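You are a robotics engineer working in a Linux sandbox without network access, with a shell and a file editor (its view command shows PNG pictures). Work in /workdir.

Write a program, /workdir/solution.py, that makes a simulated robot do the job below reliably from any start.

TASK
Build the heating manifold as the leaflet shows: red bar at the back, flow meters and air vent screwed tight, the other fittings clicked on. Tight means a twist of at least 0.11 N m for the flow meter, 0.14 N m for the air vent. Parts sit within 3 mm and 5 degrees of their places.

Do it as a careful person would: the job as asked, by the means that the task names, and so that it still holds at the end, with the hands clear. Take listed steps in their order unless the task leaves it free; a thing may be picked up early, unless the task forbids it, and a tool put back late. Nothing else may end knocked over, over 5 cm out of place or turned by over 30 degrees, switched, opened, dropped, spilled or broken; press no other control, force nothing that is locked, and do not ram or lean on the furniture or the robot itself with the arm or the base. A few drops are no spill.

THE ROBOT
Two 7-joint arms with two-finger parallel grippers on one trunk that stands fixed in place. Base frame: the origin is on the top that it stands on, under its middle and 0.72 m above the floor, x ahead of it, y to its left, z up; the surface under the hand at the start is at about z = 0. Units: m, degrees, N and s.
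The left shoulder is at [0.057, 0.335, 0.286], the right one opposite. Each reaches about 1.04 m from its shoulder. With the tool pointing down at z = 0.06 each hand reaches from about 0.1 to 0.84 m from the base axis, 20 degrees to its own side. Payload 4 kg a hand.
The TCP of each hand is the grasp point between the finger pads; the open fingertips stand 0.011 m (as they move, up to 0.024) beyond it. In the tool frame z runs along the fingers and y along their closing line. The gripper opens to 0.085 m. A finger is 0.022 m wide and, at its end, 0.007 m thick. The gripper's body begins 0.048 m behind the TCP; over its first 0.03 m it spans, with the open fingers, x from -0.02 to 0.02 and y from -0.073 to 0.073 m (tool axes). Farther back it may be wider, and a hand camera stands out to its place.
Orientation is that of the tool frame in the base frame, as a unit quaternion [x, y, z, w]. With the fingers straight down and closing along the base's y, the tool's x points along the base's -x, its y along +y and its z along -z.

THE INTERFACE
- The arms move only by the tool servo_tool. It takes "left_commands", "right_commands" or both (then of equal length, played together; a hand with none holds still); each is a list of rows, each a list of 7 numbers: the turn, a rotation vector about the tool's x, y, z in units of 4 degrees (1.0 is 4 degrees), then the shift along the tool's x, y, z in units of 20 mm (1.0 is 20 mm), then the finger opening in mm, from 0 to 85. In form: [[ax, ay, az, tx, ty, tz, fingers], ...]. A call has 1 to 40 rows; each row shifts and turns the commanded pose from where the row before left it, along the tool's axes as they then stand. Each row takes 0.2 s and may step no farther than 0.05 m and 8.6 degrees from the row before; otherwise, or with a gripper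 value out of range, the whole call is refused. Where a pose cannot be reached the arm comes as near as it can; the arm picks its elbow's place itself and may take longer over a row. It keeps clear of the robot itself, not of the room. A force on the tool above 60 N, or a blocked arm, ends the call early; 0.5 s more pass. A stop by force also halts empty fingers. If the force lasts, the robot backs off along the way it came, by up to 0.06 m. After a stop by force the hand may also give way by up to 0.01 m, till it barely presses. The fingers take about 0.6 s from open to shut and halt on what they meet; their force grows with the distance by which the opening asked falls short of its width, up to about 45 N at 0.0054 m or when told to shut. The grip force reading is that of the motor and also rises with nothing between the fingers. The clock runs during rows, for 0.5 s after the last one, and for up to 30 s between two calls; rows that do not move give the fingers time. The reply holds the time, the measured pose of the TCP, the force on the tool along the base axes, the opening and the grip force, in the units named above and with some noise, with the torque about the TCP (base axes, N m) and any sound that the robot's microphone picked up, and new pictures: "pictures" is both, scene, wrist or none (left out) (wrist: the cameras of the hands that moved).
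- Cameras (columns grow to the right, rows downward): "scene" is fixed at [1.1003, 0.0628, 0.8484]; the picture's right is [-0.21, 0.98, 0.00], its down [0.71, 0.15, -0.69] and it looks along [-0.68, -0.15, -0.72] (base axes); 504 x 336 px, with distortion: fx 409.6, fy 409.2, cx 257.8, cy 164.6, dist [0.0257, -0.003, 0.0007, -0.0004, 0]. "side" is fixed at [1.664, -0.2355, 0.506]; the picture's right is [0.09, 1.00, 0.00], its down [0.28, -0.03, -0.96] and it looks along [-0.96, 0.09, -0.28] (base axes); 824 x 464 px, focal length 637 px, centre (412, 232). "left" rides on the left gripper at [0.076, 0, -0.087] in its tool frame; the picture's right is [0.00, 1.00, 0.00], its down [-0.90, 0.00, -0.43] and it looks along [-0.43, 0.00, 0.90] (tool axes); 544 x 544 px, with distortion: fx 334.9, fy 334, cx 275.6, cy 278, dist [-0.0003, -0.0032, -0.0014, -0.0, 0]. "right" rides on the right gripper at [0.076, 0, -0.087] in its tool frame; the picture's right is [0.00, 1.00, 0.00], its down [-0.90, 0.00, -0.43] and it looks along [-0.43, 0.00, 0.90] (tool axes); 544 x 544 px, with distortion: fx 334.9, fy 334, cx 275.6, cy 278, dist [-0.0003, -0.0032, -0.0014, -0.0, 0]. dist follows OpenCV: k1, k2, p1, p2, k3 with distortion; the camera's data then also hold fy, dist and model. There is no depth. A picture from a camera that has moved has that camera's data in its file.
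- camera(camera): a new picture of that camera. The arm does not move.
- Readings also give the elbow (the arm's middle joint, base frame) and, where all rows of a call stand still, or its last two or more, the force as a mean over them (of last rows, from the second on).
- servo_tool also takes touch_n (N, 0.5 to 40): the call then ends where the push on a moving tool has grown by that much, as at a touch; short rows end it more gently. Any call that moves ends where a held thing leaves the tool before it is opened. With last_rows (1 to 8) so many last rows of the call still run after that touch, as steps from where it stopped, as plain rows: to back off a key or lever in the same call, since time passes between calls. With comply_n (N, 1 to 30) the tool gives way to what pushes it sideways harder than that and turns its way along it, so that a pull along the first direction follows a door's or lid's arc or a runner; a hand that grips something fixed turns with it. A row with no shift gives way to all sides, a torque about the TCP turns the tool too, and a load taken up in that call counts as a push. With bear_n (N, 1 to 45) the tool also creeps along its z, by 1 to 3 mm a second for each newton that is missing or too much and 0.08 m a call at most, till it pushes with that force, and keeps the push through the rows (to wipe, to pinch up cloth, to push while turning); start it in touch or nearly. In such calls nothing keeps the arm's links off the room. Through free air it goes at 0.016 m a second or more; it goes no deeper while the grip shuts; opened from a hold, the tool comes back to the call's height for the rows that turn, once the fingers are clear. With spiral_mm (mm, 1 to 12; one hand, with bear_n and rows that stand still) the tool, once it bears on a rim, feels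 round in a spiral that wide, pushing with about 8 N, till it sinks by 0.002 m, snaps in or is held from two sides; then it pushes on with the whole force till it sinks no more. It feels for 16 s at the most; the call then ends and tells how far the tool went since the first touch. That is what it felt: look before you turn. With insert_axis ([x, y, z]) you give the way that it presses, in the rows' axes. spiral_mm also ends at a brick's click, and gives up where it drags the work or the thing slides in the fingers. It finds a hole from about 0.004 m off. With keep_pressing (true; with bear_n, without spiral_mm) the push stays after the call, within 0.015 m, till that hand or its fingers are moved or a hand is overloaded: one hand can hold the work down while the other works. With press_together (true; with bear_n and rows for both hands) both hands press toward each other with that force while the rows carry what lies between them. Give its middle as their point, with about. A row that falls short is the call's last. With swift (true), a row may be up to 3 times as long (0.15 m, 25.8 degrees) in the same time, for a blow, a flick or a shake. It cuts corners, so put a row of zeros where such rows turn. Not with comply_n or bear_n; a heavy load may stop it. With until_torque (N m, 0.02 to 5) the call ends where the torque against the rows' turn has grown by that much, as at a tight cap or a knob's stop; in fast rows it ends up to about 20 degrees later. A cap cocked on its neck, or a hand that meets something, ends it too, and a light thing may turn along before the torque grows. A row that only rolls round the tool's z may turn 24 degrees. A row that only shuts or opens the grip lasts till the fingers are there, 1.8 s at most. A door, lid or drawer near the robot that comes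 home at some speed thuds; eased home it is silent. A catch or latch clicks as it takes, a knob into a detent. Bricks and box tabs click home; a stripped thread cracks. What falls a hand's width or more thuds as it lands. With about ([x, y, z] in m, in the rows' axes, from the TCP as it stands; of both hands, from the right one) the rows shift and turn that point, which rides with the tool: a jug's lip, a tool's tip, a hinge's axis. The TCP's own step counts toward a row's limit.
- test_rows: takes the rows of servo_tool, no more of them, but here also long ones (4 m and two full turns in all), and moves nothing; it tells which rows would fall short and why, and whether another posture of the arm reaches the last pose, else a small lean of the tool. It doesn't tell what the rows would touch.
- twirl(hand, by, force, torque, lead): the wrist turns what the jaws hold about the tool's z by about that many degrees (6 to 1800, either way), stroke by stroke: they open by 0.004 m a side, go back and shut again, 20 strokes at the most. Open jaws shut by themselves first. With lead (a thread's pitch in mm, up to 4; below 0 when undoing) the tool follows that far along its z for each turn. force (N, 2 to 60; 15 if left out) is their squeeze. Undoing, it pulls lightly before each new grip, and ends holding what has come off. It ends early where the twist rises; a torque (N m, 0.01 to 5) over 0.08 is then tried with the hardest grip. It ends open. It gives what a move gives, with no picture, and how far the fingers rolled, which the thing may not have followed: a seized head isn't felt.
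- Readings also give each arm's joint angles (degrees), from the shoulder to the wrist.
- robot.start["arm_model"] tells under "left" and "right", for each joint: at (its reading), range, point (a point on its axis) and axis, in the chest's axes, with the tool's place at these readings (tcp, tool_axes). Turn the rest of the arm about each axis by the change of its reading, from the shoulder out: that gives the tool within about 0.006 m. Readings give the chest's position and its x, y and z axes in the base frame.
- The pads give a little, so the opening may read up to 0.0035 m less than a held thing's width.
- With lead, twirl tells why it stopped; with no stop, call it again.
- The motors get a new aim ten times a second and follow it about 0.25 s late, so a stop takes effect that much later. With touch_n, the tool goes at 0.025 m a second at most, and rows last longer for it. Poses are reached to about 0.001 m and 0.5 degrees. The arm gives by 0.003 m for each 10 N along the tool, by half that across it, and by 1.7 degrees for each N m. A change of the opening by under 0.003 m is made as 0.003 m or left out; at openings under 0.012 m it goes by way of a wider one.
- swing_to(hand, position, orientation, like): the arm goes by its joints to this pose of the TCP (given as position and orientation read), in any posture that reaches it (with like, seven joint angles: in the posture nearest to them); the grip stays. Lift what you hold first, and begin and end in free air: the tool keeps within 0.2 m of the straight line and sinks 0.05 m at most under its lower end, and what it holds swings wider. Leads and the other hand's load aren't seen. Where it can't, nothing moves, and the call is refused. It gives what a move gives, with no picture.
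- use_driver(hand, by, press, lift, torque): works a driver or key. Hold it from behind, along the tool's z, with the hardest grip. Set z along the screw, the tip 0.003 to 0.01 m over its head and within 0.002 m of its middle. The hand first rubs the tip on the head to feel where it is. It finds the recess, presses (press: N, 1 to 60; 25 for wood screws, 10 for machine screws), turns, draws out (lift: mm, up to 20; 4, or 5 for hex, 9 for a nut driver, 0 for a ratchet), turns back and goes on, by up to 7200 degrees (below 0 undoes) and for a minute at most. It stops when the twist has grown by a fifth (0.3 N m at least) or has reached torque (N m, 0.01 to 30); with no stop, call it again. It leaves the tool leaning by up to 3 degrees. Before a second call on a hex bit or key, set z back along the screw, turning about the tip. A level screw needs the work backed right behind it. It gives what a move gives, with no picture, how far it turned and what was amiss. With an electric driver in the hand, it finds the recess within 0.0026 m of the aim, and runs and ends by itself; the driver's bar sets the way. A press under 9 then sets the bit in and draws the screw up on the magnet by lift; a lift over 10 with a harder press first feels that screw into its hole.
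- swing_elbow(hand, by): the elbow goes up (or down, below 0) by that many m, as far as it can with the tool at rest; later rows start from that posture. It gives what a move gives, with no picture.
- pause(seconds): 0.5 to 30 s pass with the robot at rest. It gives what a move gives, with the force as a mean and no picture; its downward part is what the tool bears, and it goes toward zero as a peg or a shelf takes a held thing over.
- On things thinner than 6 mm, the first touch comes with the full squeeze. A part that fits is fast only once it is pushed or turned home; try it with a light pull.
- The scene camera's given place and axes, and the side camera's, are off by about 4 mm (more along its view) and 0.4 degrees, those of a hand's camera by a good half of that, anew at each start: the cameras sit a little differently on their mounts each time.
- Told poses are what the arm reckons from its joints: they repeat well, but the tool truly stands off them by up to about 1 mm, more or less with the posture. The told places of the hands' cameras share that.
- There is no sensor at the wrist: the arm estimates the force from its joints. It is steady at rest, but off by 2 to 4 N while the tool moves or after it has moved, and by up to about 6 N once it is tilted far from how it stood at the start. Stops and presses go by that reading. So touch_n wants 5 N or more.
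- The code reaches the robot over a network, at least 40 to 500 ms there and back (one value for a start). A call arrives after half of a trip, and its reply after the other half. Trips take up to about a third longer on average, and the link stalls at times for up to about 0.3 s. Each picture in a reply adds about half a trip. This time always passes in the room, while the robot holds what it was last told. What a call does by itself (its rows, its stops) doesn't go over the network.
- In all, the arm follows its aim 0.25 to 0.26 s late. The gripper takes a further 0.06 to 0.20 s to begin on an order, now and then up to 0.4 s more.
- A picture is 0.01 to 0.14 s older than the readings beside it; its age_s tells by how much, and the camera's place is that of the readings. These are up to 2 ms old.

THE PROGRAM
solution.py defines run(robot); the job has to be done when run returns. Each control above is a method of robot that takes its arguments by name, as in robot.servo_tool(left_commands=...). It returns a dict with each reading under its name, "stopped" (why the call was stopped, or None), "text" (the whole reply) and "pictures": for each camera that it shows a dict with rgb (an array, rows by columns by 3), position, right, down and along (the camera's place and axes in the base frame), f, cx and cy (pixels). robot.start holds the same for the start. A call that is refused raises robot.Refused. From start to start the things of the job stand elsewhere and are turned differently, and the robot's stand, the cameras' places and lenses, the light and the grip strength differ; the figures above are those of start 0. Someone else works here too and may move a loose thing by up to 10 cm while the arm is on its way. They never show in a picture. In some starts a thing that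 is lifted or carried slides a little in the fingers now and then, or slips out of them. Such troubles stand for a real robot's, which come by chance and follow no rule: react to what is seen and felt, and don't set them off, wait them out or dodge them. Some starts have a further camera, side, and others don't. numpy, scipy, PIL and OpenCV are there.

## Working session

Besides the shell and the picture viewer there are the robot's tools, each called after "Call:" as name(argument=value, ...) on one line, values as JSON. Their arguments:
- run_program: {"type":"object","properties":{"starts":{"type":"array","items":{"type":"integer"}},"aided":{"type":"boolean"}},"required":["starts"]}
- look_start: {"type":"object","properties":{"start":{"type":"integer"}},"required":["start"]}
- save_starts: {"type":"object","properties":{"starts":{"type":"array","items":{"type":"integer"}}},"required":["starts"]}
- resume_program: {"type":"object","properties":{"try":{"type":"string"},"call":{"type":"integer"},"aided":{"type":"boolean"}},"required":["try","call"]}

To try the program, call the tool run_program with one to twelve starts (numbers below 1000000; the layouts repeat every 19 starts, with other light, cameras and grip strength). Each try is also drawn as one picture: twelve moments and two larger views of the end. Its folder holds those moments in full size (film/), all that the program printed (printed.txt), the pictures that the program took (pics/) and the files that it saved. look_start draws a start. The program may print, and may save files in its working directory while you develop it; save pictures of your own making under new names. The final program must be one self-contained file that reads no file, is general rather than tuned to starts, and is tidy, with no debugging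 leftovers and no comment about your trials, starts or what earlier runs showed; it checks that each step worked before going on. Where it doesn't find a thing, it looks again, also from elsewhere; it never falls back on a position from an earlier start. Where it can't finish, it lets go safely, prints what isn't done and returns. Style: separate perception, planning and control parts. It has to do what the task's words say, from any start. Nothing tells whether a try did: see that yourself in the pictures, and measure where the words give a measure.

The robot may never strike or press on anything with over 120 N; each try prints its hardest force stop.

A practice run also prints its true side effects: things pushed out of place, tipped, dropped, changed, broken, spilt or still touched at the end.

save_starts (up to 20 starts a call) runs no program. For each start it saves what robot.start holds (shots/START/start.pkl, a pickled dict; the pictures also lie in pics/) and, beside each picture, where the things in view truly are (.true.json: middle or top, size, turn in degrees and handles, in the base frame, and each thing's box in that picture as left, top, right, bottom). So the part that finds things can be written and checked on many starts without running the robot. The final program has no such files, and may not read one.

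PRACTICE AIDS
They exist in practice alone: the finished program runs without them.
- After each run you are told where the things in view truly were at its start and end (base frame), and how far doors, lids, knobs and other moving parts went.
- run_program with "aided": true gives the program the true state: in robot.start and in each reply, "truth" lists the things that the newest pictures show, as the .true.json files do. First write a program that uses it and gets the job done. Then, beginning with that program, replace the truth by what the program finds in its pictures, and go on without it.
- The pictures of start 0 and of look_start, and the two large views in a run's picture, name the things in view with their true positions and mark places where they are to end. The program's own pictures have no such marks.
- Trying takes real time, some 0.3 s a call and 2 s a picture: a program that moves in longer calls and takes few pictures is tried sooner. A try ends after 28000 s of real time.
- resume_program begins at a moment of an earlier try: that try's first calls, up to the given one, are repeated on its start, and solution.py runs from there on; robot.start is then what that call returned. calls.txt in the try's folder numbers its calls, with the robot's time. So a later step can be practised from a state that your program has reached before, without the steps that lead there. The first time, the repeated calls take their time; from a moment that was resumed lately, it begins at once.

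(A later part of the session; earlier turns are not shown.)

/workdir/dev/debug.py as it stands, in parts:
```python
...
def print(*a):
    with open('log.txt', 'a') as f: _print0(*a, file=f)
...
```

Call:
run_program(starts=[120,129,130,131,132,133,134,137,139,141,142,147])

```text
start 120: the program ran to its end; ended at 1590 s after 531 calls; force stops 0; side effects: none; picture: runs/034_start120/film.png
truly, at the start (base frame, m): flow bar middle [0.573, 0.14, 0.056], turned 90.0 degrees; return bar middle [0.645, 0.14, 0.056], turned 90.0 degrees; bar clamp middle [0.56, -0.1, 0.031], turned 90.0 degrees; bar clamp middle [0.56, -0.148, 0.031], turned 90.0 degrees; bar clamp middle [0.56, -0.196, 0.031], turned 90.0 degrees; bar clamp middle [0.56, -0.244, 0.031], turned 90.0 degrees; flow meter middle [0.405, 0.39, 0.052], turned 90.0 degrees; valve actuator middle [0.403, -0.095, 0.044], turned 90.0 degrees; flow meter middle [0.405, 0.452, 0.052], turned 90.0 degrees; valve actuator middle [0.403, -0.17, 0.044], turned 90.0 degrees; flow meter middle [0.405, 0.514, 0.052], turned 90.0 degrees; valve actuator middle [0.478, -0.095, 0.044], turned 90.0 degrees; flow meter middle [0.473, 0.39, 0.052], turned 90.0 degrees; valve actuator middle [0.478, -0.17, 0.044], turned 90.0 degrees; dial thermometer middle [0.57, 0.395, 0.033], turned 90.0 degrees; red valve handle middle [0.64, -0.115, 0.028], turned 90.0 degrees
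truly, at the end (base frame, m): flow bar middle [0.404, 0.14, 0.066], turned 90.0 degrees; return bar middle [0.488, 0.139, 0.066], turned 90.0 degrees; bar clamp middle [0.488, 0.284, 0.076], turned 90.0 degrees; bar clamp middle [0.404, 0.284, 0.076], turned -90.0 degrees; bar clamp middle [0.488, 0.062, 0.076], turned -90.0 degrees; bar clamp middle [0.404, 0.062, 0.076], turned 90.0 degrees; flow meter middle [0.404, 0.147, 0.113], turned 93.0 degrees; valve actuator middle [0.488, 0.247, 0.106], turned 90.0 degrees; flow meter middle [0.404, 0.197, 0.113], turned 94.0 degrees; valve actuator middle [0.488, 0.197, 0.106], turned 90.0 degrees; flow meter middle [0.404, 0.247, 0.113], turned 93.0 degrees; valve actuator middle [0.488, 0.147, 0.106], turned 90.0 degrees; flow meter middle [0.404, 0.097, 0.113], turned 92.0 degrees; valve actuator middle [0.488, 0.097, 0.106], turned 85.0 degrees; dial thermometer middle [0.489, 0.022, 0.094], turned 90.0 degrees; red valve handle middle [0.405, -0.019, 0.1], turned 90.0 degrees

start 129: the program ran to its end; ended at 1535 s after 525 calls; force stops 0; side effects: none; picture: runs/034_start129/film.png
truly, at the start (base frame, m): flow bar middle [0.518, 0.009, 0.056], turned 135.0 degrees; return bar middle [0.569, 0.06, 0.056], turned 135.0 degrees; bar clamp middle [0.679, -0.17, 0.031], turned 135.0 degrees; bar clamp middle [0.713, -0.204, 0.031], turned 135.0 degrees; bar clamp middle [0.747, -0.238, 0.031], turned 135.0 degrees; bar clamp middle [0.781, -0.272, 0.031], turned 135.0 degrees; flow meter middle [0.223, 0.067, 0.052], turned 135.0 degrees; valve actuator middle [0.564, -0.277, 0.044], turned 135.0 degrees; flow meter middle [0.179, 0.111, 0.052], turned 135.0 degrees; valve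 actuator middle [0.617, -0.33, 0.044], turned 135.0 degrees; flow meter middle [0.135, 0.155, 0.052], turned 135.0 degrees; valve actuator middle [0.617, -0.224, 0.044], turned 135.0 degrees; flow meter middle [0.271, 0.115, 0.052], turned 135.0 degrees; valve actuator middle [0.67, -0.277, 0.044], turned 135.0 degrees; dial thermometer middle [0.336, 0.187, 0.033], turned 135.0 degrees; red valve handle middle [0.746, -0.124, 0.028], turned 135.0 degrees
truly, at the end (base frame, m): flow bar middle [0.399, -0.11, 0.066], turned 135.0 degrees; return bar middle [0.458, -0.05, 0.066], turned 135.0 degrees; bar clamp middle [0.357, 0.051, 0.076], turned -45.0 degrees; bar clamp middle [0.297, -0.009, 0.076], turned 135.0 degrees; bar clamp middle [0.514, -0.106, 0.076], turned 135.0 degrees; bar clamp middle [0.454, -0.166, 0.076], turned -45.0 degrees; flow meter middle [0.394, -0.105, 0.113], turned 137.0 degrees; valve actuator middle [0.381, 0.025, 0.106], turned 131.0 degrees; flow meter middle [0.358, -0.07, 0.113], turned 137.0 degrees; valve actuator middle [0.417, -0.01, 0.106], turned 135.0 degrees; flow meter middle [0.322, -0.034, 0.113], turned 136.0 degrees; valve actuator middle [0.453, -0.045, 0.106], turned 135.0 degrees; flow meter middle [0.429, -0.14, 0.113], turned 136.0 degrees; valve actuator middle [0.488, -0.08, 0.106], turned 135.0 degrees; dial thermometer middle [0.541, -0.133, 0.094], turned 135.0 degrees; red valve handle middle [0.512, -0.222, 0.1], turned 135.0 degrees
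Trouble: the right arm was stopped: stopped in row 7 (right hand): the held thing left the tool; the commanded pose is now the measured one.

start 130: the program ran to its end; ended at 2933 s after 809 calls; force stops 0; side effects: none; picture: runs/034_start130/film.png
truly, at the start (base frame, m): flow bar middle [0.523, 0.09, 0.056], turned 90.0 degrees; return bar middle [0.595, 0.09, 0.056], turned 90.0 degrees; bar clamp middle [0.51, -0.15, 0.031], turned 90.0 degrees; bar clamp middle [0.51, -0.198, 0.031], turned 90.0 degrees; bar clamp middle [0.51, -0.246, 0.031], turned 90.0 degrees; bar clamp middle [0.51, -0.294, 0.031], turned 90.0 degrees; flow meter middle [0.355, 0.34, 0.052], turned 90.0 degrees; valve actuator middle [0.353, -0.145, 0.044], turned 90.0 degrees; flow meter middle [0.355, 0.402, 0.052], turned 90.0 degrees; valve actuator middle [0.353, -0.22, 0.044], turned 90.0 degrees; flow meter middle [0.355, 0.464, 0.052], turned 90.0 degrees; valve actuator middle [0.428, -0.145, 0.044], turned 90.0 degrees; flow meter middle [0.423, 0.34, 0.052], turned 90.0 degrees; valve actuator middle [0.428, -0.22, 0.044], turned 90.0 degrees; dial thermometer middle [0.52, 0.345, 0.033], turned 90.0 degrees; red valve handle middle [0.59, -0.165, 0.028], turned 90.0 degrees
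truly, at the end (base frame, m): flow bar middle [0.354, 0.092, 0.066], turned 90.0 degrees; return bar middle [0.438, 0.09, 0.066], turned 90.0 degrees; bar clamp middle [0.438, 0.234, 0.076], turned -90.0 degrees; bar clamp middle [0.354, 0.234, 0.076], turned -90.0 degrees; bar clamp middle [0.438, 0.012, 0.076], turned -90.0 degrees; bar clamp middle [0.354, 0.012, 0.076], turned -90.0 degrees; flow meter middle [0.354, 0.099, 0.113], turned 90.0 degrees; valve actuator middle [0.438, 0.147, 0.106], turned 85.0 degrees; flow meter middle [0.354, 0.149, 0.113], turned 91.0 degrees; valve actuator middle [0.286, -0.158, 0.026], turned 51.0 degrees; flow meter middle [0.354, 0.199, 0.113], turned 88.0 degrees; valve actuator middle [0.438, 0.097, 0.106], turned 89.0 degrees; flow meter middle [0.354, 0.049, 0.113], turned 92.0 degrees; valve actuator middle [0.438, 0.047, 0.106], turned 89.0 degrees; dial thermometer middle [0.52, 0.345, 0.033], turned 90.0 degrees; red valve handle middle [0.59, -0.165, 0.028], turned 90.0 degrees
Trouble: the left arm was stopped: stopped in row 9 (left hand): the held thing left the tool; the commanded pose is now the measured one.
Trouble: the valve actuator is not where it was.
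Trouble: the valve actuator is nowhere to be seen.
Trouble: the valve actuator is nowhere to be seen.
Trouble: the valve actuator is nowhere to be seen.
Trouble: the valve actuator is nowhere to be seen.
Trouble: the valve actuator is nowhere to be seen.
Trouble: the valve actuator is nowhere to be seen.
Trouble: the valve actuator is nowhere to be seen.
Trouble: the valve actuator is nowhere to be seen.
Stopped: 8 attempts at one step have failed.
Not fitted: the valve actuator at (75, 0) mm on the return bar.
Not fitted: the dial thermometer at (-150, 0) mm on the flow bar.
Not fitted: the dial thermometer at (-150, 0) mm on the return bar.
Not fitted: the red valve handle at (-192, 0) mm on the flow bar.
Not fitted: the blue valve handle at (-192, 0) mm on the return bar.

start 131: the program ran to its end; ended at 1503 s after 497 calls; force stops 0; side effects: none; picture: runs/034_start131/film.png
truly, at the start (base frame, m): flow bar middle [0.518, 0.009, 0.056], turned 135.0 degrees; return bar middle [0.569, 0.06, 0.056], turned 135.0 degrees; bar clamp middle [0.679, -0.17, 0.031], turned 135.0 degrees; bar clamp middle [0.713, -0.204, 0.031], turned 135.0 degrees; bar clamp middle [0.747, -0.238, 0.031], turned 135.0 degrees; bar clamp middle [0.781, -0.272, 0.031], turned 135.0 degrees; flow meter middle [0.223, 0.067, 0.052], turned 135.0 degrees; valve actuator middle [0.564, -0.277, 0.044], turned 135.0 degrees; flow meter middle [0.179, 0.111, 0.052], turned 135.0 degrees; valve actuator middle [0.617, -0.33, 0.044], turned 135.0 degrees; flow meter middle [0.135, 0.155, 0.052], turned 135.0 degrees; valve actuator middle [0.617, -0.224, 0.044], turned 135.0 degrees; flow meter middle [0.271, 0.115, 0.052], turned 135.0 degrees; valve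 actuator middle [0.67, -0.277, 0.044], turned 135.0 degrees; dial thermometer middle [0.336, 0.187, 0.033], turned 135.0 degrees; red valve handle middle [0.746, -0.124, 0.028], turned 135.0 degrees
truly, at the end (base frame, m): flow bar middle [0.399, -0.111, 0.066], turned 135.0 degrees; return bar middle [0.458, -0.051, 0.066], turned 135.0 degrees; bar clamp middle [0.357, 0.051, 0.076], turned -45.0 degrees; bar clamp middle [0.297, -0.009, 0.076], turned 135.0 degrees; bar clamp middle [0.514, -0.106, 0.076], turned -45.0 degrees; bar clamp middle [0.454, -0.166, 0.076], turned -45.0 degrees; flow meter middle [0.393, -0.105, 0.113], turned 137.0 degrees; valve actuator middle [0.382, 0.025, 0.106], turned 136.0 degrees; flow meter middle [0.358, -0.07, 0.113], turned 138.0 degrees; valve actuator middle [0.417, -0.01, 0.106], turned 136.0 degrees; flow meter middle [0.322, -0.035, 0.113], turned 137.0 degrees; valve actuator middle [0.453, -0.045, 0.106], turned 136.0 degrees; flow meter middle [0.429, -0.141, 0.113], turned 137.0 degrees; valve actuator middle [0.488, -0.081, 0.106], turned 135.0 degrees; dial thermometer middle [0.542, -0.133, 0.094], turned 135.0 degrees; red valve handle middle [0.511, -0.223, 0.1], turned 135.0 degrees

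start 132: the program ran to its end; ended at 1697 s after 525 calls; force stops 0; side effects: none; picture: runs/034_start132/film.png
truly, at the start (base frame, m): flow bar middle [0.573, 0.14, 0.056], turned 90.0 degrees; return bar middle [0.645, 0.14, 0.056], turned 90.0 degrees; bar clamp middle [0.56, -0.1, 0.031], turned 90.0 degrees; bar clamp middle [0.56, -0.148, 0.031], turned 90.0 degrees; bar clamp middle [0.56, -0.196, 0.031], turned 90.0 degrees; bar clamp middle [0.56, -0.244, 0.031], turned 90.0 degrees; flow meter middle [0.405, 0.39, 0.052], turned 90.0 degrees; valve actuator middle [0.403, -0.095, 0.044], turned 90.0 degrees; flow meter middle [0.405, 0.452, 0.052], turned 90.0 degrees; valve actuator middle [0.403, -0.17, 0.044], turned 90.0 degrees; flow meter middle [0.405, 0.514, 0.052], turned 90.0 degrees; valve actuator middle [0.478, -0.095, 0.044], turned 90.0 degrees; flow meter middle [0.473, 0.39, 0.052], turned 90.0 degrees; valve actuator middle [0.478, -0.17, 0.044], turned 90.0 degrees; dial thermometer middle [0.57, 0.395, 0.033], turned 90.0 degrees; red valve handle middle [0.64, -0.115, 0.028], turned 90.0 degrees
truly, at the end (base frame, m): flow bar middle [0.404, 0.14, 0.066], turned 90.0 degrees; return bar middle [0.488, 0.14, 0.066], turned 90.0 degrees; bar clamp middle [0.488, 0.284, 0.076], turned 90.0 degrees; bar clamp middle [0.404, 0.284, 0.076], turned 90.0 degrees; bar clamp middle [0.488, 0.062, 0.076], turned 90.0 degrees; bar clamp middle [0.404, 0.062, 0.076], turned -90.0 degrees; flow meter middle [0.404, 0.148, 0.113], turned 94.0 degrees; valve actuator middle [0.488, 0.247, 0.106], turned 90.0 degrees; flow meter middle [0.404, 0.198, 0.113], turned 93.0 degrees; valve actuator middle [0.488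, 0.197, 0.106], turned 90.0 degrees; flow meter middle [0.404, 0.248, 0.113], turned 93.0 degrees; valve actuator middle [0.488, 0.147, 0.106], turned 90.0 degrees; flow meter middle [0.404, 0.098, 0.113], turned 92.0 degrees; valve actuator middle [0.488, 0.097, 0.106], turned 90.0 degrees; dial thermometer middle [0.489, 0.022, 0.094], turned 91.0 degrees; red valve handle middle [0.404, -0.018, 0.1], turned 90.0 degrees

start 133: the program ran to its end; ended at 1449 s after 491 calls; force stops 0; side effects: none; picture: runs/034_start133/film.png
truly, at the start (base frame, m): flow bar middle [0.447, 0.01, 0.056], turned 135.0 degrees; return bar middle [0.498, 0.06, 0.056], turned 135.0 degrees; bar clamp middle [0.608, -0.17, 0.031], turned 135.0 degrees; bar clamp middle [0.642, -0.204, 0.031], turned 135.0 degrees; bar clamp middle [0.676, -0.238, 0.031], turned 135.0 degrees; bar clamp middle [0.71, -0.272, 0.031], turned 135.0 degrees; flow meter middle [0.152, 0.067, 0.052], turned 135.0 degrees; valve actuator middle [0.494, -0.277, 0.044], turned 135.0 degrees; flow meter middle [0.108, 0.111, 0.052], turned 135.0 degrees; valve actuator middle [0.547, -0.33, 0.044], turned 135.0 degrees; flow meter middle [0.064, 0.155, 0.052], turned 135.0 degrees; valve actuator middle [0.547, -0.224, 0.044], turned 135.0 degrees; flow meter middle [0.2, 0.115, 0.052], turned 135.0 degrees; valve actuator middle [0.6, -0.277, 0.044], turned 135.0 degrees; dial thermometer middle [0.265, 0.187, 0.033], turned 135.0 degrees; red valve handle middle [0.675, -0.124, 0.028], turned 135.0 degrees
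truly, at the end (base frame, m): flow bar middle [0.328, -0.111, 0.066], turned 135.0 degrees; return bar middle [0.387, -0.05, 0.066], turned 135.0 degrees; bar clamp middle [0.286, 0.051, 0.076], turned -45.0 degrees; bar clamp middle [0.226, -0.009, 0.076], turned 135.0 degrees; bar clamp middle [0.443, -0.106, 0.076], turned 135.0 degrees; bar clamp middle [0.383, -0.165, 0.076], turned 135.0 degrees; flow meter middle [0.323, -0.106, 0.113], turned 138.0 degrees; valve actuator middle [0.311, 0.025, 0.106], turned 136.0 degrees; flow meter middle [0.288, -0.07, 0.113], turned 137.0 degrees; valve actuator middle [0.346, -0.01, 0.106], turned 136.0 degrees; flow meter middle [0.252, -0.035, 0.113], turned 138.0 degrees; valve actuator middle [0.382, -0.045, 0.106], turned 136.0 degrees; flow meter middle [0.358, -0.141, 0.113], turned 137.0 degrees; valve actuator middle [0.417, -0.08, 0.106], turned 136.0 degrees; dial thermometer middle [0.471, -0.133, 0.094], turned 134.0 degrees; red valve handle middle [0.441, -0.223, 0.1], turned 135.0 degrees

start 134: the program ran to its end; ended at 1445 s after 488 calls; force stops 0; side effects: none; picture: runs/034_start134/film.png
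truly, at the start (base frame, m): flow bar middle [0.483, -0.026, 0.056], turned 135.0 degrees; return bar middle [0.534, 0.025, 0.056], turned 135.0 degrees; bar clamp middle [0.643, -0.205, 0.031], turned 135.0 degrees; bar clamp middle [0.677, -0.239, 0.031], turned 135.0 degrees; bar clamp middle [0.711, -0.273, 0.031], turned 135.0 degrees; bar clamp middle [0.745, -0.307, 0.031], turned 135.0 degrees; flow meter middle [0.187, 0.032, 0.052], turned 135.0 degrees; valve actuator middle [0.529, -0.313, 0.044], turned 135.0 degrees; flow meter middle [0.144, 0.076, 0.052], turned 135.0 degrees; valve actuator middle [0.582, -0.366, 0.044], turned 135.0 degrees; flow meter middle [0.1, 0.119, 0.052], turned 135.0 degrees; valve actuator middle [0.582, -0.26, 0.044], turned 135.0 degrees; flow meter middle [0.235, 0.08, 0.052], turned 135.0 degrees; valve actuator middle [0.635, -0.313, 0.044], turned 135.0 degrees; dial thermometer middle [0.301, 0.152, 0.033], turned 135.0 degrees; red valve handle middle [0.711, -0.159, 0.028], turned 135.0 degrees
truly, at the end (base frame, m): flow bar middle [0.364, -0.146, 0.066], turned 135.0 degrees; return bar middle [0.424, -0.087, 0.066], turned 135.0 degrees; bar clamp middle [0.321, 0.015, 0.076], turned -45.0 degrees; bar clamp middle [0.262, -0.044, 0.076], turned -45.0 degrees; bar clamp middle [0.478, -0.142, 0.076], turned -45.0 degrees; bar clamp middle [0.419, -0.201, 0.076], turned -45.0 degrees; flow meter middle [0.359, -0.141, 0.113], turned 137.0 degrees; valve actuator middle [0.348, -0.011, 0.106], turned 135.0 degrees; flow meter middle [0.323, -0.106, 0.113], turned 137.0 degrees; valve actuator middle [0.383, -0.046, 0.106], turned 135.0 degrees; flow meter middle [0.288, -0.071, 0.113], turned 137.0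 degrees; valve actuator middle [0.418, -0.081, 0.106], turned 135.0 degrees; flow meter middle [0.394, -0.176, 0.113], turned 138.0 degrees; valve actuator middle [0.454, -0.117, 0.106], turned 135.0 degrees; dial thermometer middle [0.507, -0.17, 0.094], turned 135.0 degrees; red valve handle middle [0.477, -0.258, 0.1], turned 136.0 degrees

start 137: the program ran to its end; ended at 1955 s after 605 calls; force stops 0; side effects: none; picture: runs/034_start137/film.png
truly, at the start (base frame, m): flow bar middle [0.573, 0.14, 0.056], turned 90.0 degrees; return bar middle [0.645, 0.14, 0.056], turned 90.0 degrees; bar clamp middle [0.56, -0.1, 0.031], turned 90.0 degrees; bar clamp middle [0.56, -0.148, 0.031], turned 90.0 degrees; bar clamp middle [0.56, -0.196, 0.031], turned 90.0 degrees; bar clamp middle [0.56, -0.244, 0.031], turned 90.0 degrees; flow meter middle [0.405, 0.39, 0.052], turned 90.0 degrees; valve actuator middle [0.403, -0.095, 0.044], turned 90.0 degrees; flow meter middle [0.405, 0.452, 0.052], turned 90.0 degrees; valve actuator middle [0.403, -0.17, 0.044], turned 90.0 degrees; flow meter middle [0.405, 0.514, 0.052], turned 90.0 degrees; valve actuator middle [0.478, -0.095, 0.044], turned 90.0 degrees; flow meter middle [0.473, 0.39, 0.052], turned 90.0 degrees; valve actuator middle [0.478, -0.17, 0.044], turned 90.0 degrees; dial thermometer middle [0.57, 0.395, 0.033], turned 90.0 degrees; red valve handle middle [0.64, -0.115, 0.028], turned 90.0 degrees
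truly, at the end (base frame, m): flow bar middle [0.404, 0.141, 0.066], turned 90.0 degrees; return bar middle [0.488, 0.14, 0.066], turned 90.0 degrees; bar clamp middle [0.488, 0.284, 0.076], turned 90.0 degrees; bar clamp middle [0.404, 0.284, 0.076], turned -90.0 degrees; bar clamp middle [0.488, 0.062, 0.076], turned -90.0 degrees; bar clamp middle [0.404, 0.062, 0.076], turned -90.0 degrees; flow meter middle [0.404, 0.148, 0.113], turned 92.0 degrees; valve actuator middle [0.488, 0.248, 0.106], turned 90.0 degrees; flow meter middle [0.404, 0.198, 0.113], turned 91.0 degrees; valve actuator middle [0.488, 0.198, 0.106], turned 90.0 degrees; flow meter middle [0.404, 0.248, 0.113], turned 93.0 degrees; valve actuator middle [0.488, 0.148, 0.106], turned 91.0 degrees; flow meter middle [0.404, 0.098, 0.113], turned 92.0 degrees; valve actuator middle [0.488, 0.098, 0.106], turned 90.0 degrees; dial thermometer middle [0.489, 0.023, 0.094], turned 89.0 degrees; red valve handle middle [0.405, -0.018, 0.1], turned 90.0 degrees
Trouble: the flow bar met something above its place.
Trouble: the flow bar met something above its place.

start 139: the program ran to its end; ended at 1744 s after 524 calls; force stops 0; side effects: none; picture: runs/034_start139/film.png
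truly, at the start (base frame, m): flow bar middle [0.573, 0.14, 0.056], turned 90.0 degrees; return bar middle [0.645, 0.14, 0.056], turned 90.0 degrees; bar clamp middle [0.56, -0.1, 0.031], turned 90.0 degrees; bar clamp middle [0.56, -0.148, 0.031], turned 90.0 degrees; bar clamp middle [0.56, -0.196, 0.031], turned 90.0 degrees; bar clamp middle [0.56, -0.244, 0.031], turned 90.0 degrees; flow meter middle [0.405, 0.39, 0.052], turned 90.0 degrees; valve actuator middle [0.403, -0.095, 0.044], turned 90.0 degrees; flow meter middle [0.405, 0.452, 0.052], turned 90.0 degrees; valve actuator middle [0.403, -0.17, 0.044], turned 90.0 degrees; flow meter middle [0.405, 0.514, 0.052], turned 90.0 degrees; valve actuator middle [0.478, -0.095, 0.044], turned 90.0 degrees; flow meter middle [0.473, 0.39, 0.052], turned 90.0 degrees; valve actuator middle [0.478, -0.17, 0.044], turned 90.0 degrees; dial thermometer middle [0.57, 0.395, 0.033], turned 90.0 degrees; red valve handle middle [0.64, -0.115, 0.028], turned 90.0 degrees
truly, at the end (base frame, m): flow bar middle [0.404, 0.142, 0.066], turned 90.0 degrees; return bar middle [0.488, 0.14, 0.066], turned 90.0 degrees; bar clamp middle [0.488, 0.284, 0.076], turned 90.0 degrees; bar clamp middle [0.404, 0.284, 0.076], turned 90.0 degrees; bar clamp middle [0.488, 0.062, 0.076], turned 90.0 degrees; bar clamp middle [0.404, 0.062, 0.076], turned -90.0 degrees; flow meter middle [0.404, 0.149, 0.113], turned 92.0 degrees; valve actuator middle [0.488, 0.247, 0.106], turned 91.0 degrees; flow meter middle [0.404, 0.199, 0.113], turned 93.0 degrees; valve actuator middle [0.488, 0.197, 0.106], turned 95.0 degrees; flow meter middle [0.404, 0.249, 0.113], turned 93.0 degrees; valve actuator middle [0.488, 0.147,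 0.106], turned 90.0 degrees; flow meter middle [0.405, 0.099, 0.113], turned 93.0 degrees; valve actuator middle [0.489, 0.097, 0.106], turned 90.0 degrees; dial thermometer middle [0.489, 0.022, 0.094], turned 90.0 degrees; red valve handle middle [0.405, -0.017, 0.1], turned 91.0 degrees

start 141: the program ran to its end; ended at 1595 s after 516 calls; force stops 0; side effects: none; picture: runs/034_start141/film.png
truly, at the start (base frame, m): flow bar middle [0.573, 0.14, 0.056], turned 90.0 degrees; return bar middle [0.645, 0.14, 0.056], turned 90.0 degrees; bar clamp middle [0.56, -0.1, 0.031], turned 90.0 degrees; bar clamp middle [0.56, -0.148, 0.031], turned 90.0 degrees; bar clamp middle [0.56, -0.196, 0.031], turned 90.0 degrees; bar clamp middle [0.56, -0.244, 0.031], turned 90.0 degrees; flow meter middle [0.405, 0.39, 0.052], turned 90.0 degrees; valve actuator middle [0.403, -0.095, 0.044], turned 90.0 degrees; flow meter middle [0.405, 0.452, 0.052], turned 90.0 degrees; valve actuator middle [0.403, -0.17, 0.044], turned 90.0 degrees; flow meter middle [0.405, 0.514, 0.052], turned 90.0 degrees; valve actuator middle [0.478, -0.095, 0.044], turned 90.0 degrees; flow meter middle [0.473, 0.39, 0.052], turned 90.0 degrees; valve actuator middle [0.478, -0.17, 0.044], turned 90.0 degrees; dial thermometer middle [0.57, 0.395, 0.033], turned 90.0 degrees; red valve handle middle [0.64, -0.115, 0.028], turned 90.0 degrees
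truly, at the end (base frame, m): flow bar middle [0.404, 0.14, 0.066], turned 90.0 degrees; return bar middle [0.488, 0.139, 0.066], turned 90.0 degrees; bar clamp middle [0.488, 0.284, 0.076], turned -90.0 degrees; bar clamp middle [0.404, 0.284, 0.076], turned -90.0 degrees; bar clamp middle [0.488, 0.062, 0.076], turned -91.0 degrees; bar clamp middle [0.404, 0.062, 0.076], turned 90.0 degrees; flow meter middle [0.404, 0.148, 0.113], turned 92.0 degrees; valve actuator middle [0.488, 0.247, 0.106], turned 91.0 degrees; flow meter middle [0.404, 0.198, 0.113], turned 92.0 degrees; valve actuator middle [0.488, 0.197, 0.106], turned 90.0 degrees; flow meter middle [0.404, 0.248, 0.113], turned 93.0 degrees; valve actuator middle [0.488, 0.147, 0.106], turned 91.0 degrees; flow meter middle [0.404, 0.098, 0.113], turned 92.0 degrees; valve actuator middle [0.488, 0.097, 0.106], turned 90.0 degrees; dial thermometer middle [0.489, 0.022, 0.094], turned 90.0 degrees; red valve handle middle [0.405, -0.018, 0.1], turned 90.0 degrees

start 142: the program ran to its end; ended at 1540 s after 506 calls; force stops 0; side effects: none; picture: runs/034_start142/film.png
truly, at the start (base frame, m): flow bar middle [0.518, 0.009, 0.056], turned 135.0 degrees; return bar middle [0.569, 0.06, 0.056], turned 135.0 degrees; bar clamp middle [0.679, -0.17, 0.031], turned 135.0 degrees; bar clamp middle [0.713, -0.204, 0.031], turned 135.0 degrees; bar clamp middle [0.747, -0.238, 0.031], turned 135.0 degrees; bar clamp middle [0.781, -0.272, 0.031], turned 135.0 degrees; flow meter middle [0.223, 0.067, 0.052], turned 135.0 degrees; valve actuator middle [0.564, -0.277, 0.044], turned 135.0 degrees; flow meter middle [0.179, 0.111, 0.052], turned 135.0 degrees; valve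 actuator middle [0.617, -0.33, 0.044], turned 135.0 degrees; flow meter middle [0.135, 0.155, 0.052], turned 135.0 degrees; valve actuator middle [0.617, -0.224, 0.044], turned 135.0 degrees; flow meter middle [0.271, 0.115, 0.052], turned 135.0 degrees; valve actuator middle [0.67, -0.277, 0.044], turned 135.0 degrees; dial thermometer middle [0.336, 0.187, 0.033], turned 135.0 degrees; red valve handle middle [0.746, -0.124, 0.028], turned 135.0 degrees
truly, at the end (base frame, m): flow bar middle [0.399, -0.111, 0.066], turned 135.0 degrees; return bar middle [0.458, -0.051, 0.066], turned 135.0 degrees; bar clamp middle [0.357, 0.051, 0.076], turned 135.0 degrees; bar clamp middle [0.297, -0.009, 0.076], turned 136.0 degrees; bar clamp middle [0.454, -0.166, 0.076], turned 135.0 degrees; bar clamp middle [0.514, -0.106, 0.076], turned -45.0 degrees; flow meter middle [0.394, -0.106, 0.113], turned 138.0 degrees; valve actuator middle [0.382, 0.025, 0.106], turned 135.0 degrees; flow meter middle [0.359, -0.07, 0.113], turned 137.0 degrees; valve actuator middle [0.417, -0.01, 0.106], turned 136.0 degrees; flow meter middle [0.323, -0.035, 0.113], turned 137.0 degrees; valve actuator middle [0.453, -0.046, 0.106], turned 135.0 degrees; flow meter middle [0.43, -0.141, 0.113], turned 139.0 degrees; valve actuator middle [0.489, -0.081, 0.106], turned 136.0 degrees; dial thermometer middle [0.542, -0.133, 0.094], turned 135.0 degrees; red valve handle middle [0.512, -0.222, 0.1], turned 135.0 degrees
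Trouble: the fingers met something beside the bar clamp.

start 147: the program ran to its end; ended at 1629 s after 517 calls; force stops 0; side effects: none; picture: runs/034_start147/film.png
truly, at the start (base frame, m): flow bar middle [0.573, 0.14, 0.056], turned 90.0 degrees; return bar middle [0.645, 0.14, 0.056], turned 90.0 degrees; bar clamp middle [0.56, -0.1, 0.031], turned 90.0 degrees; bar clamp middle [0.56, -0.148, 0.031], turned 90.0 degrees; bar clamp middle [0.56, -0.196, 0.031], turned 90.0 degrees; bar clamp middle [0.56, -0.244, 0.031], turned 90.0 degrees; flow meter middle [0.405, 0.39, 0.052], turned 90.0 degrees; valve actuator middle [0.403, -0.095, 0.044], turned 90.0 degrees; flow meter middle [0.405, 0.452, 0.052], turned 90.0 degrees; valve actuator middle [0.403, -0.17, 0.044], turned 90.0 degrees; flow meter middle [0.405, 0.514, 0.052], turned 90.0 degrees; valve actuator middle [0.478, -0.095, 0.044], turned 90.0 degrees; flow meter middle [0.473, 0.39, 0.052], turned 90.0 degrees; valve actuator middle [0.478, -0.17, 0.044], turned 90.0 degrees; dial thermometer middle [0.57, 0.395, 0.033], turned 90.0 degrees; red valve handle middle [0.64, -0.115, 0.028], turned 90.0 degrees
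truly, at the end (base frame, m): flow bar middle [0.404, 0.141, 0.066], turned 90.0 degrees; return bar middle [0.488, 0.14, 0.066], turned 90.0 degrees; bar clamp middle [0.488, 0.284, 0.076], turned -90.0 degrees; bar clamp middle [0.404, 0.284, 0.076], turned -90.0 degrees; bar clamp middle [0.488, 0.062, 0.076], turned -90.0 degrees; bar clamp middle [0.404, 0.062, 0.076], turned -90.0 degrees; flow meter middle [0.404, 0.148, 0.113], turned 92.0 degrees; valve actuator middle [0.488, 0.247, 0.106], turned 91.0 degrees; flow meter middle [0.404, 0.198, 0.113], turned 92.0 degrees; valve actuator middle [0.488, 0.197, 0.106], turned 90.0 degrees; flow meter middle [0.404, 0.248, 0.113], turned 94.0 degrees; valve actuator middle [0.488, 0.147, 0.106], turned 90.0 degrees; flow meter middle [0.404, 0.098, 0.113], turned 92.0 degrees; valve actuator middle [0.488, 0.097, 0.106], turned 90.0 degrees; dial thermometer middle [0.489, 0.022, 0.094], turned 90.0 degrees; red valve handle middle [0.405, -0.018, 0.1], turned 90.0 degrees
```

```bash
cd /workdir; md5sum solution.py; ls runs/034_start130/pics/*.png | xargs -n1 basename | sed 's/.png//' | sort -n | awk -F_ '$1>400' | tr '\n' ' '; echo; ls runs/034_start137/pics/*.png | xargs -n1 basename | sed 's/.png//' | sort -n | head -70 | tr '\n' ' '
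```

```text
9f3860bebf7255246b5c2119d9abf42f  solution.py
401_left 403_left 405_left 408_left 411_left 422_left 425_left 427_left 429_left 436_left 438_left 440_left 443_left 445_left 447_left 449_left 451_left 453_left 455_left 457_left 459_left 461_left 463_left 472_right 474_right 476_right 481_right 485_right 487_right 489_right 492_right 494_right 496_right 498_right 500_right 502_right 504_right 506_right 508_right 515_left 517_left 519_left 521_left 523_left 527_left 529_left 531_left 534_left 537_left 549_left 552_left 554_left 556_left 559_left 561_left 563_left 565_left 567_left 569_left 571_left 573_left 575_left 577_left 579_left 586_right 588_right 590_right 593_right 595_right 597_right 599_right 601_right 603_right 605_right 607_right 609_right 611_right 613_right 615_right 623_left 625_left 627_left 629_left 631_left 633_left 635_left 637_left 639_left 641_left 644_left 646_left 648_left 650_left 652_left 654_left 656_left 658_left 660_left 667_right 669_right 671_right 673_right 676_right 678_right 680_right 682_right 684_right 686_right 688_right 690_right 692_right 694_right 696_right 703_left 705_left 707_left 709_left 711_left 714_left 716_left 718_left 720_left 722_left 724_left 726_left 728_left 730_left 732_left 734_left 736_left 738_left 741_left 748_right 750_right 752_right 754_right 756_right 758_right 760_right 762_right 764_right 766_right 769_right 771_right 773_right 775_right 777_right 784_left 786_left 788_left 790_left 792_left 794_left 796_left 798_left 801_left 803_left 805_left 807_left 809_left 811_left 813_left 815_left 817_left 819_left 821_left 828_right 830_right 833_right 835_right 837_right 839_right 842_right 844_right 846_right 848_right 850_right 852_right 854_right 856_right 858_right 865_left 867_left 869_left 871_left 873_left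 
000_left 000_right 000_scene 000_side 007_scene 012_left 015_left 018_left 022_left 024_left 027_left 030_left 034_left 037_left 039_left 043_left 053_right 056_right 060_right 064_right 066_right 069_right 071_right 075_right 077_right 081_right 083_right 093_left 096_left 098_left 100_left 103_left 105_left 107_left 110_left 112_left 114_left 117_left 119_left 127_right 129_right 132_right 141_left 143_left 146_left 148_left 151_left 155_left 161_left 166_left 170_left 176_left 179_left 181_left 184_left 186_left 189_left 191_left 193_left 196_left 200_left 206_left 208_left 210_left 213_left 216_left 218_left 221_left 224_left 227_left 
```

View /workdir/runs/034_start130/film.png

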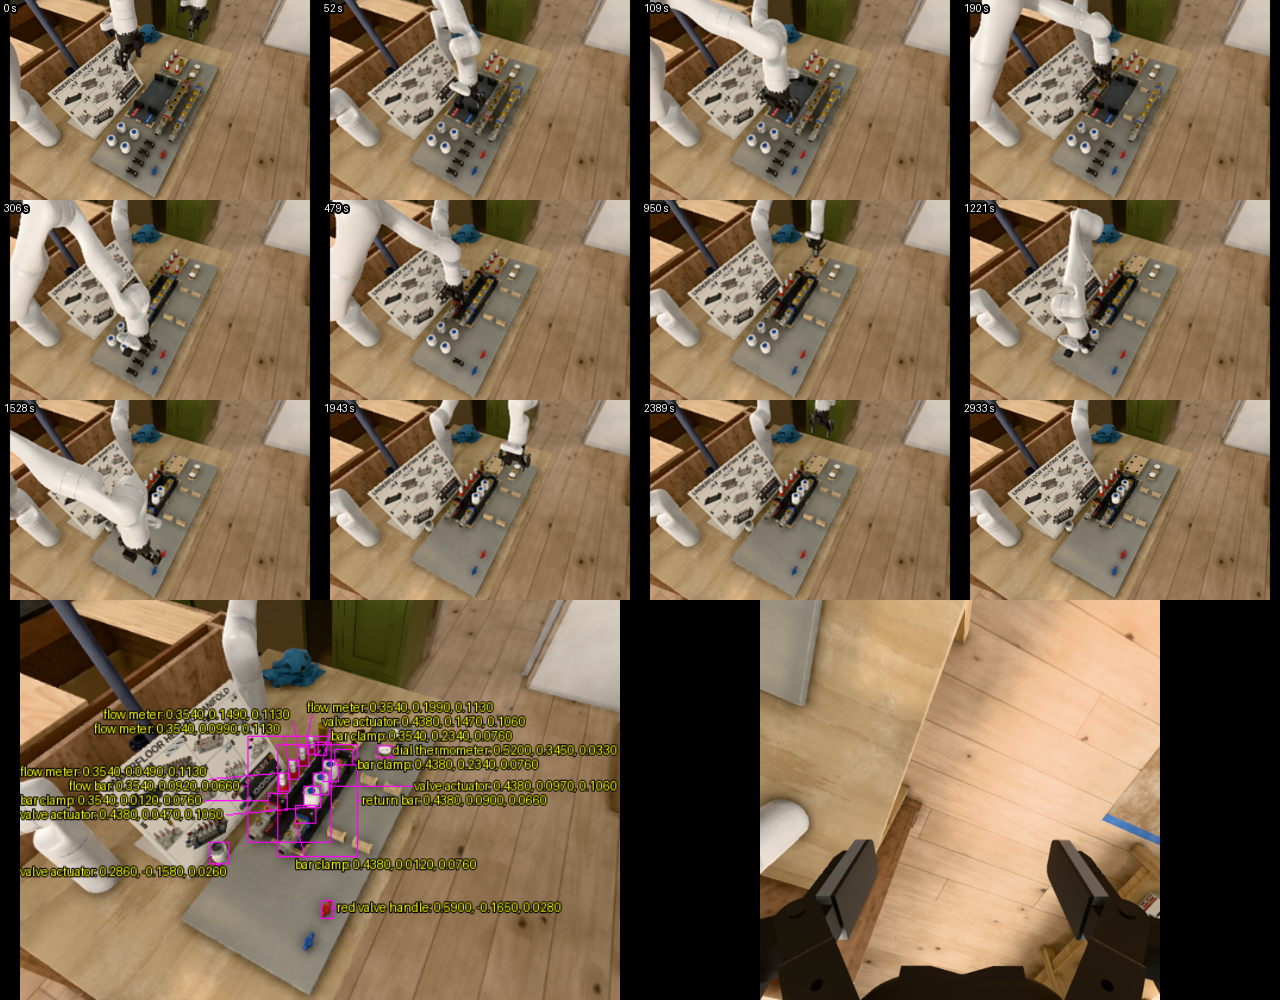

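```bash
cd /workdir; cat > dev/sheet.py <<'E'
import sys,glob,os
from PIL import Image, ImageDraw
d,out,W,S=sys.argv[1],sys.argv[2],int(sys.argv[3]),int(sys.argv[4]); want=sys.argv[5:]
fs=sorted(glob.glob(f'runs/{d}/pics/*.png'),key=lambda f:int(os.path.basename(f).split('_')[0]))
def ok(n): return any((int(w.split('-')[0])<=n<=int(w.split('-')[-1])) for w in want)
fs=[f for f in fs if ok(int(os.path.basename(f).split('_')[0]))]
im=Image.new('RGB',(W*S,((len(fs)+W-1)//W)*S))
for i,f in enumerate(fs):
    p=Image.open(f).resize((S,S)); ImageDraw.Draw(p).text((3,3),os.path.basename(f),fill='yellow'); im.paste(p,((i%W)*S,(i//W)*S))
im.save(out); print(len(fs))
E
python dev/sheet.py 034_start130 /tmp/s130.png 7 260 425-561; python dev/sheet.py 034_start137 /tmp/s137.png 6 300 93-227
```

```text
49
43
```

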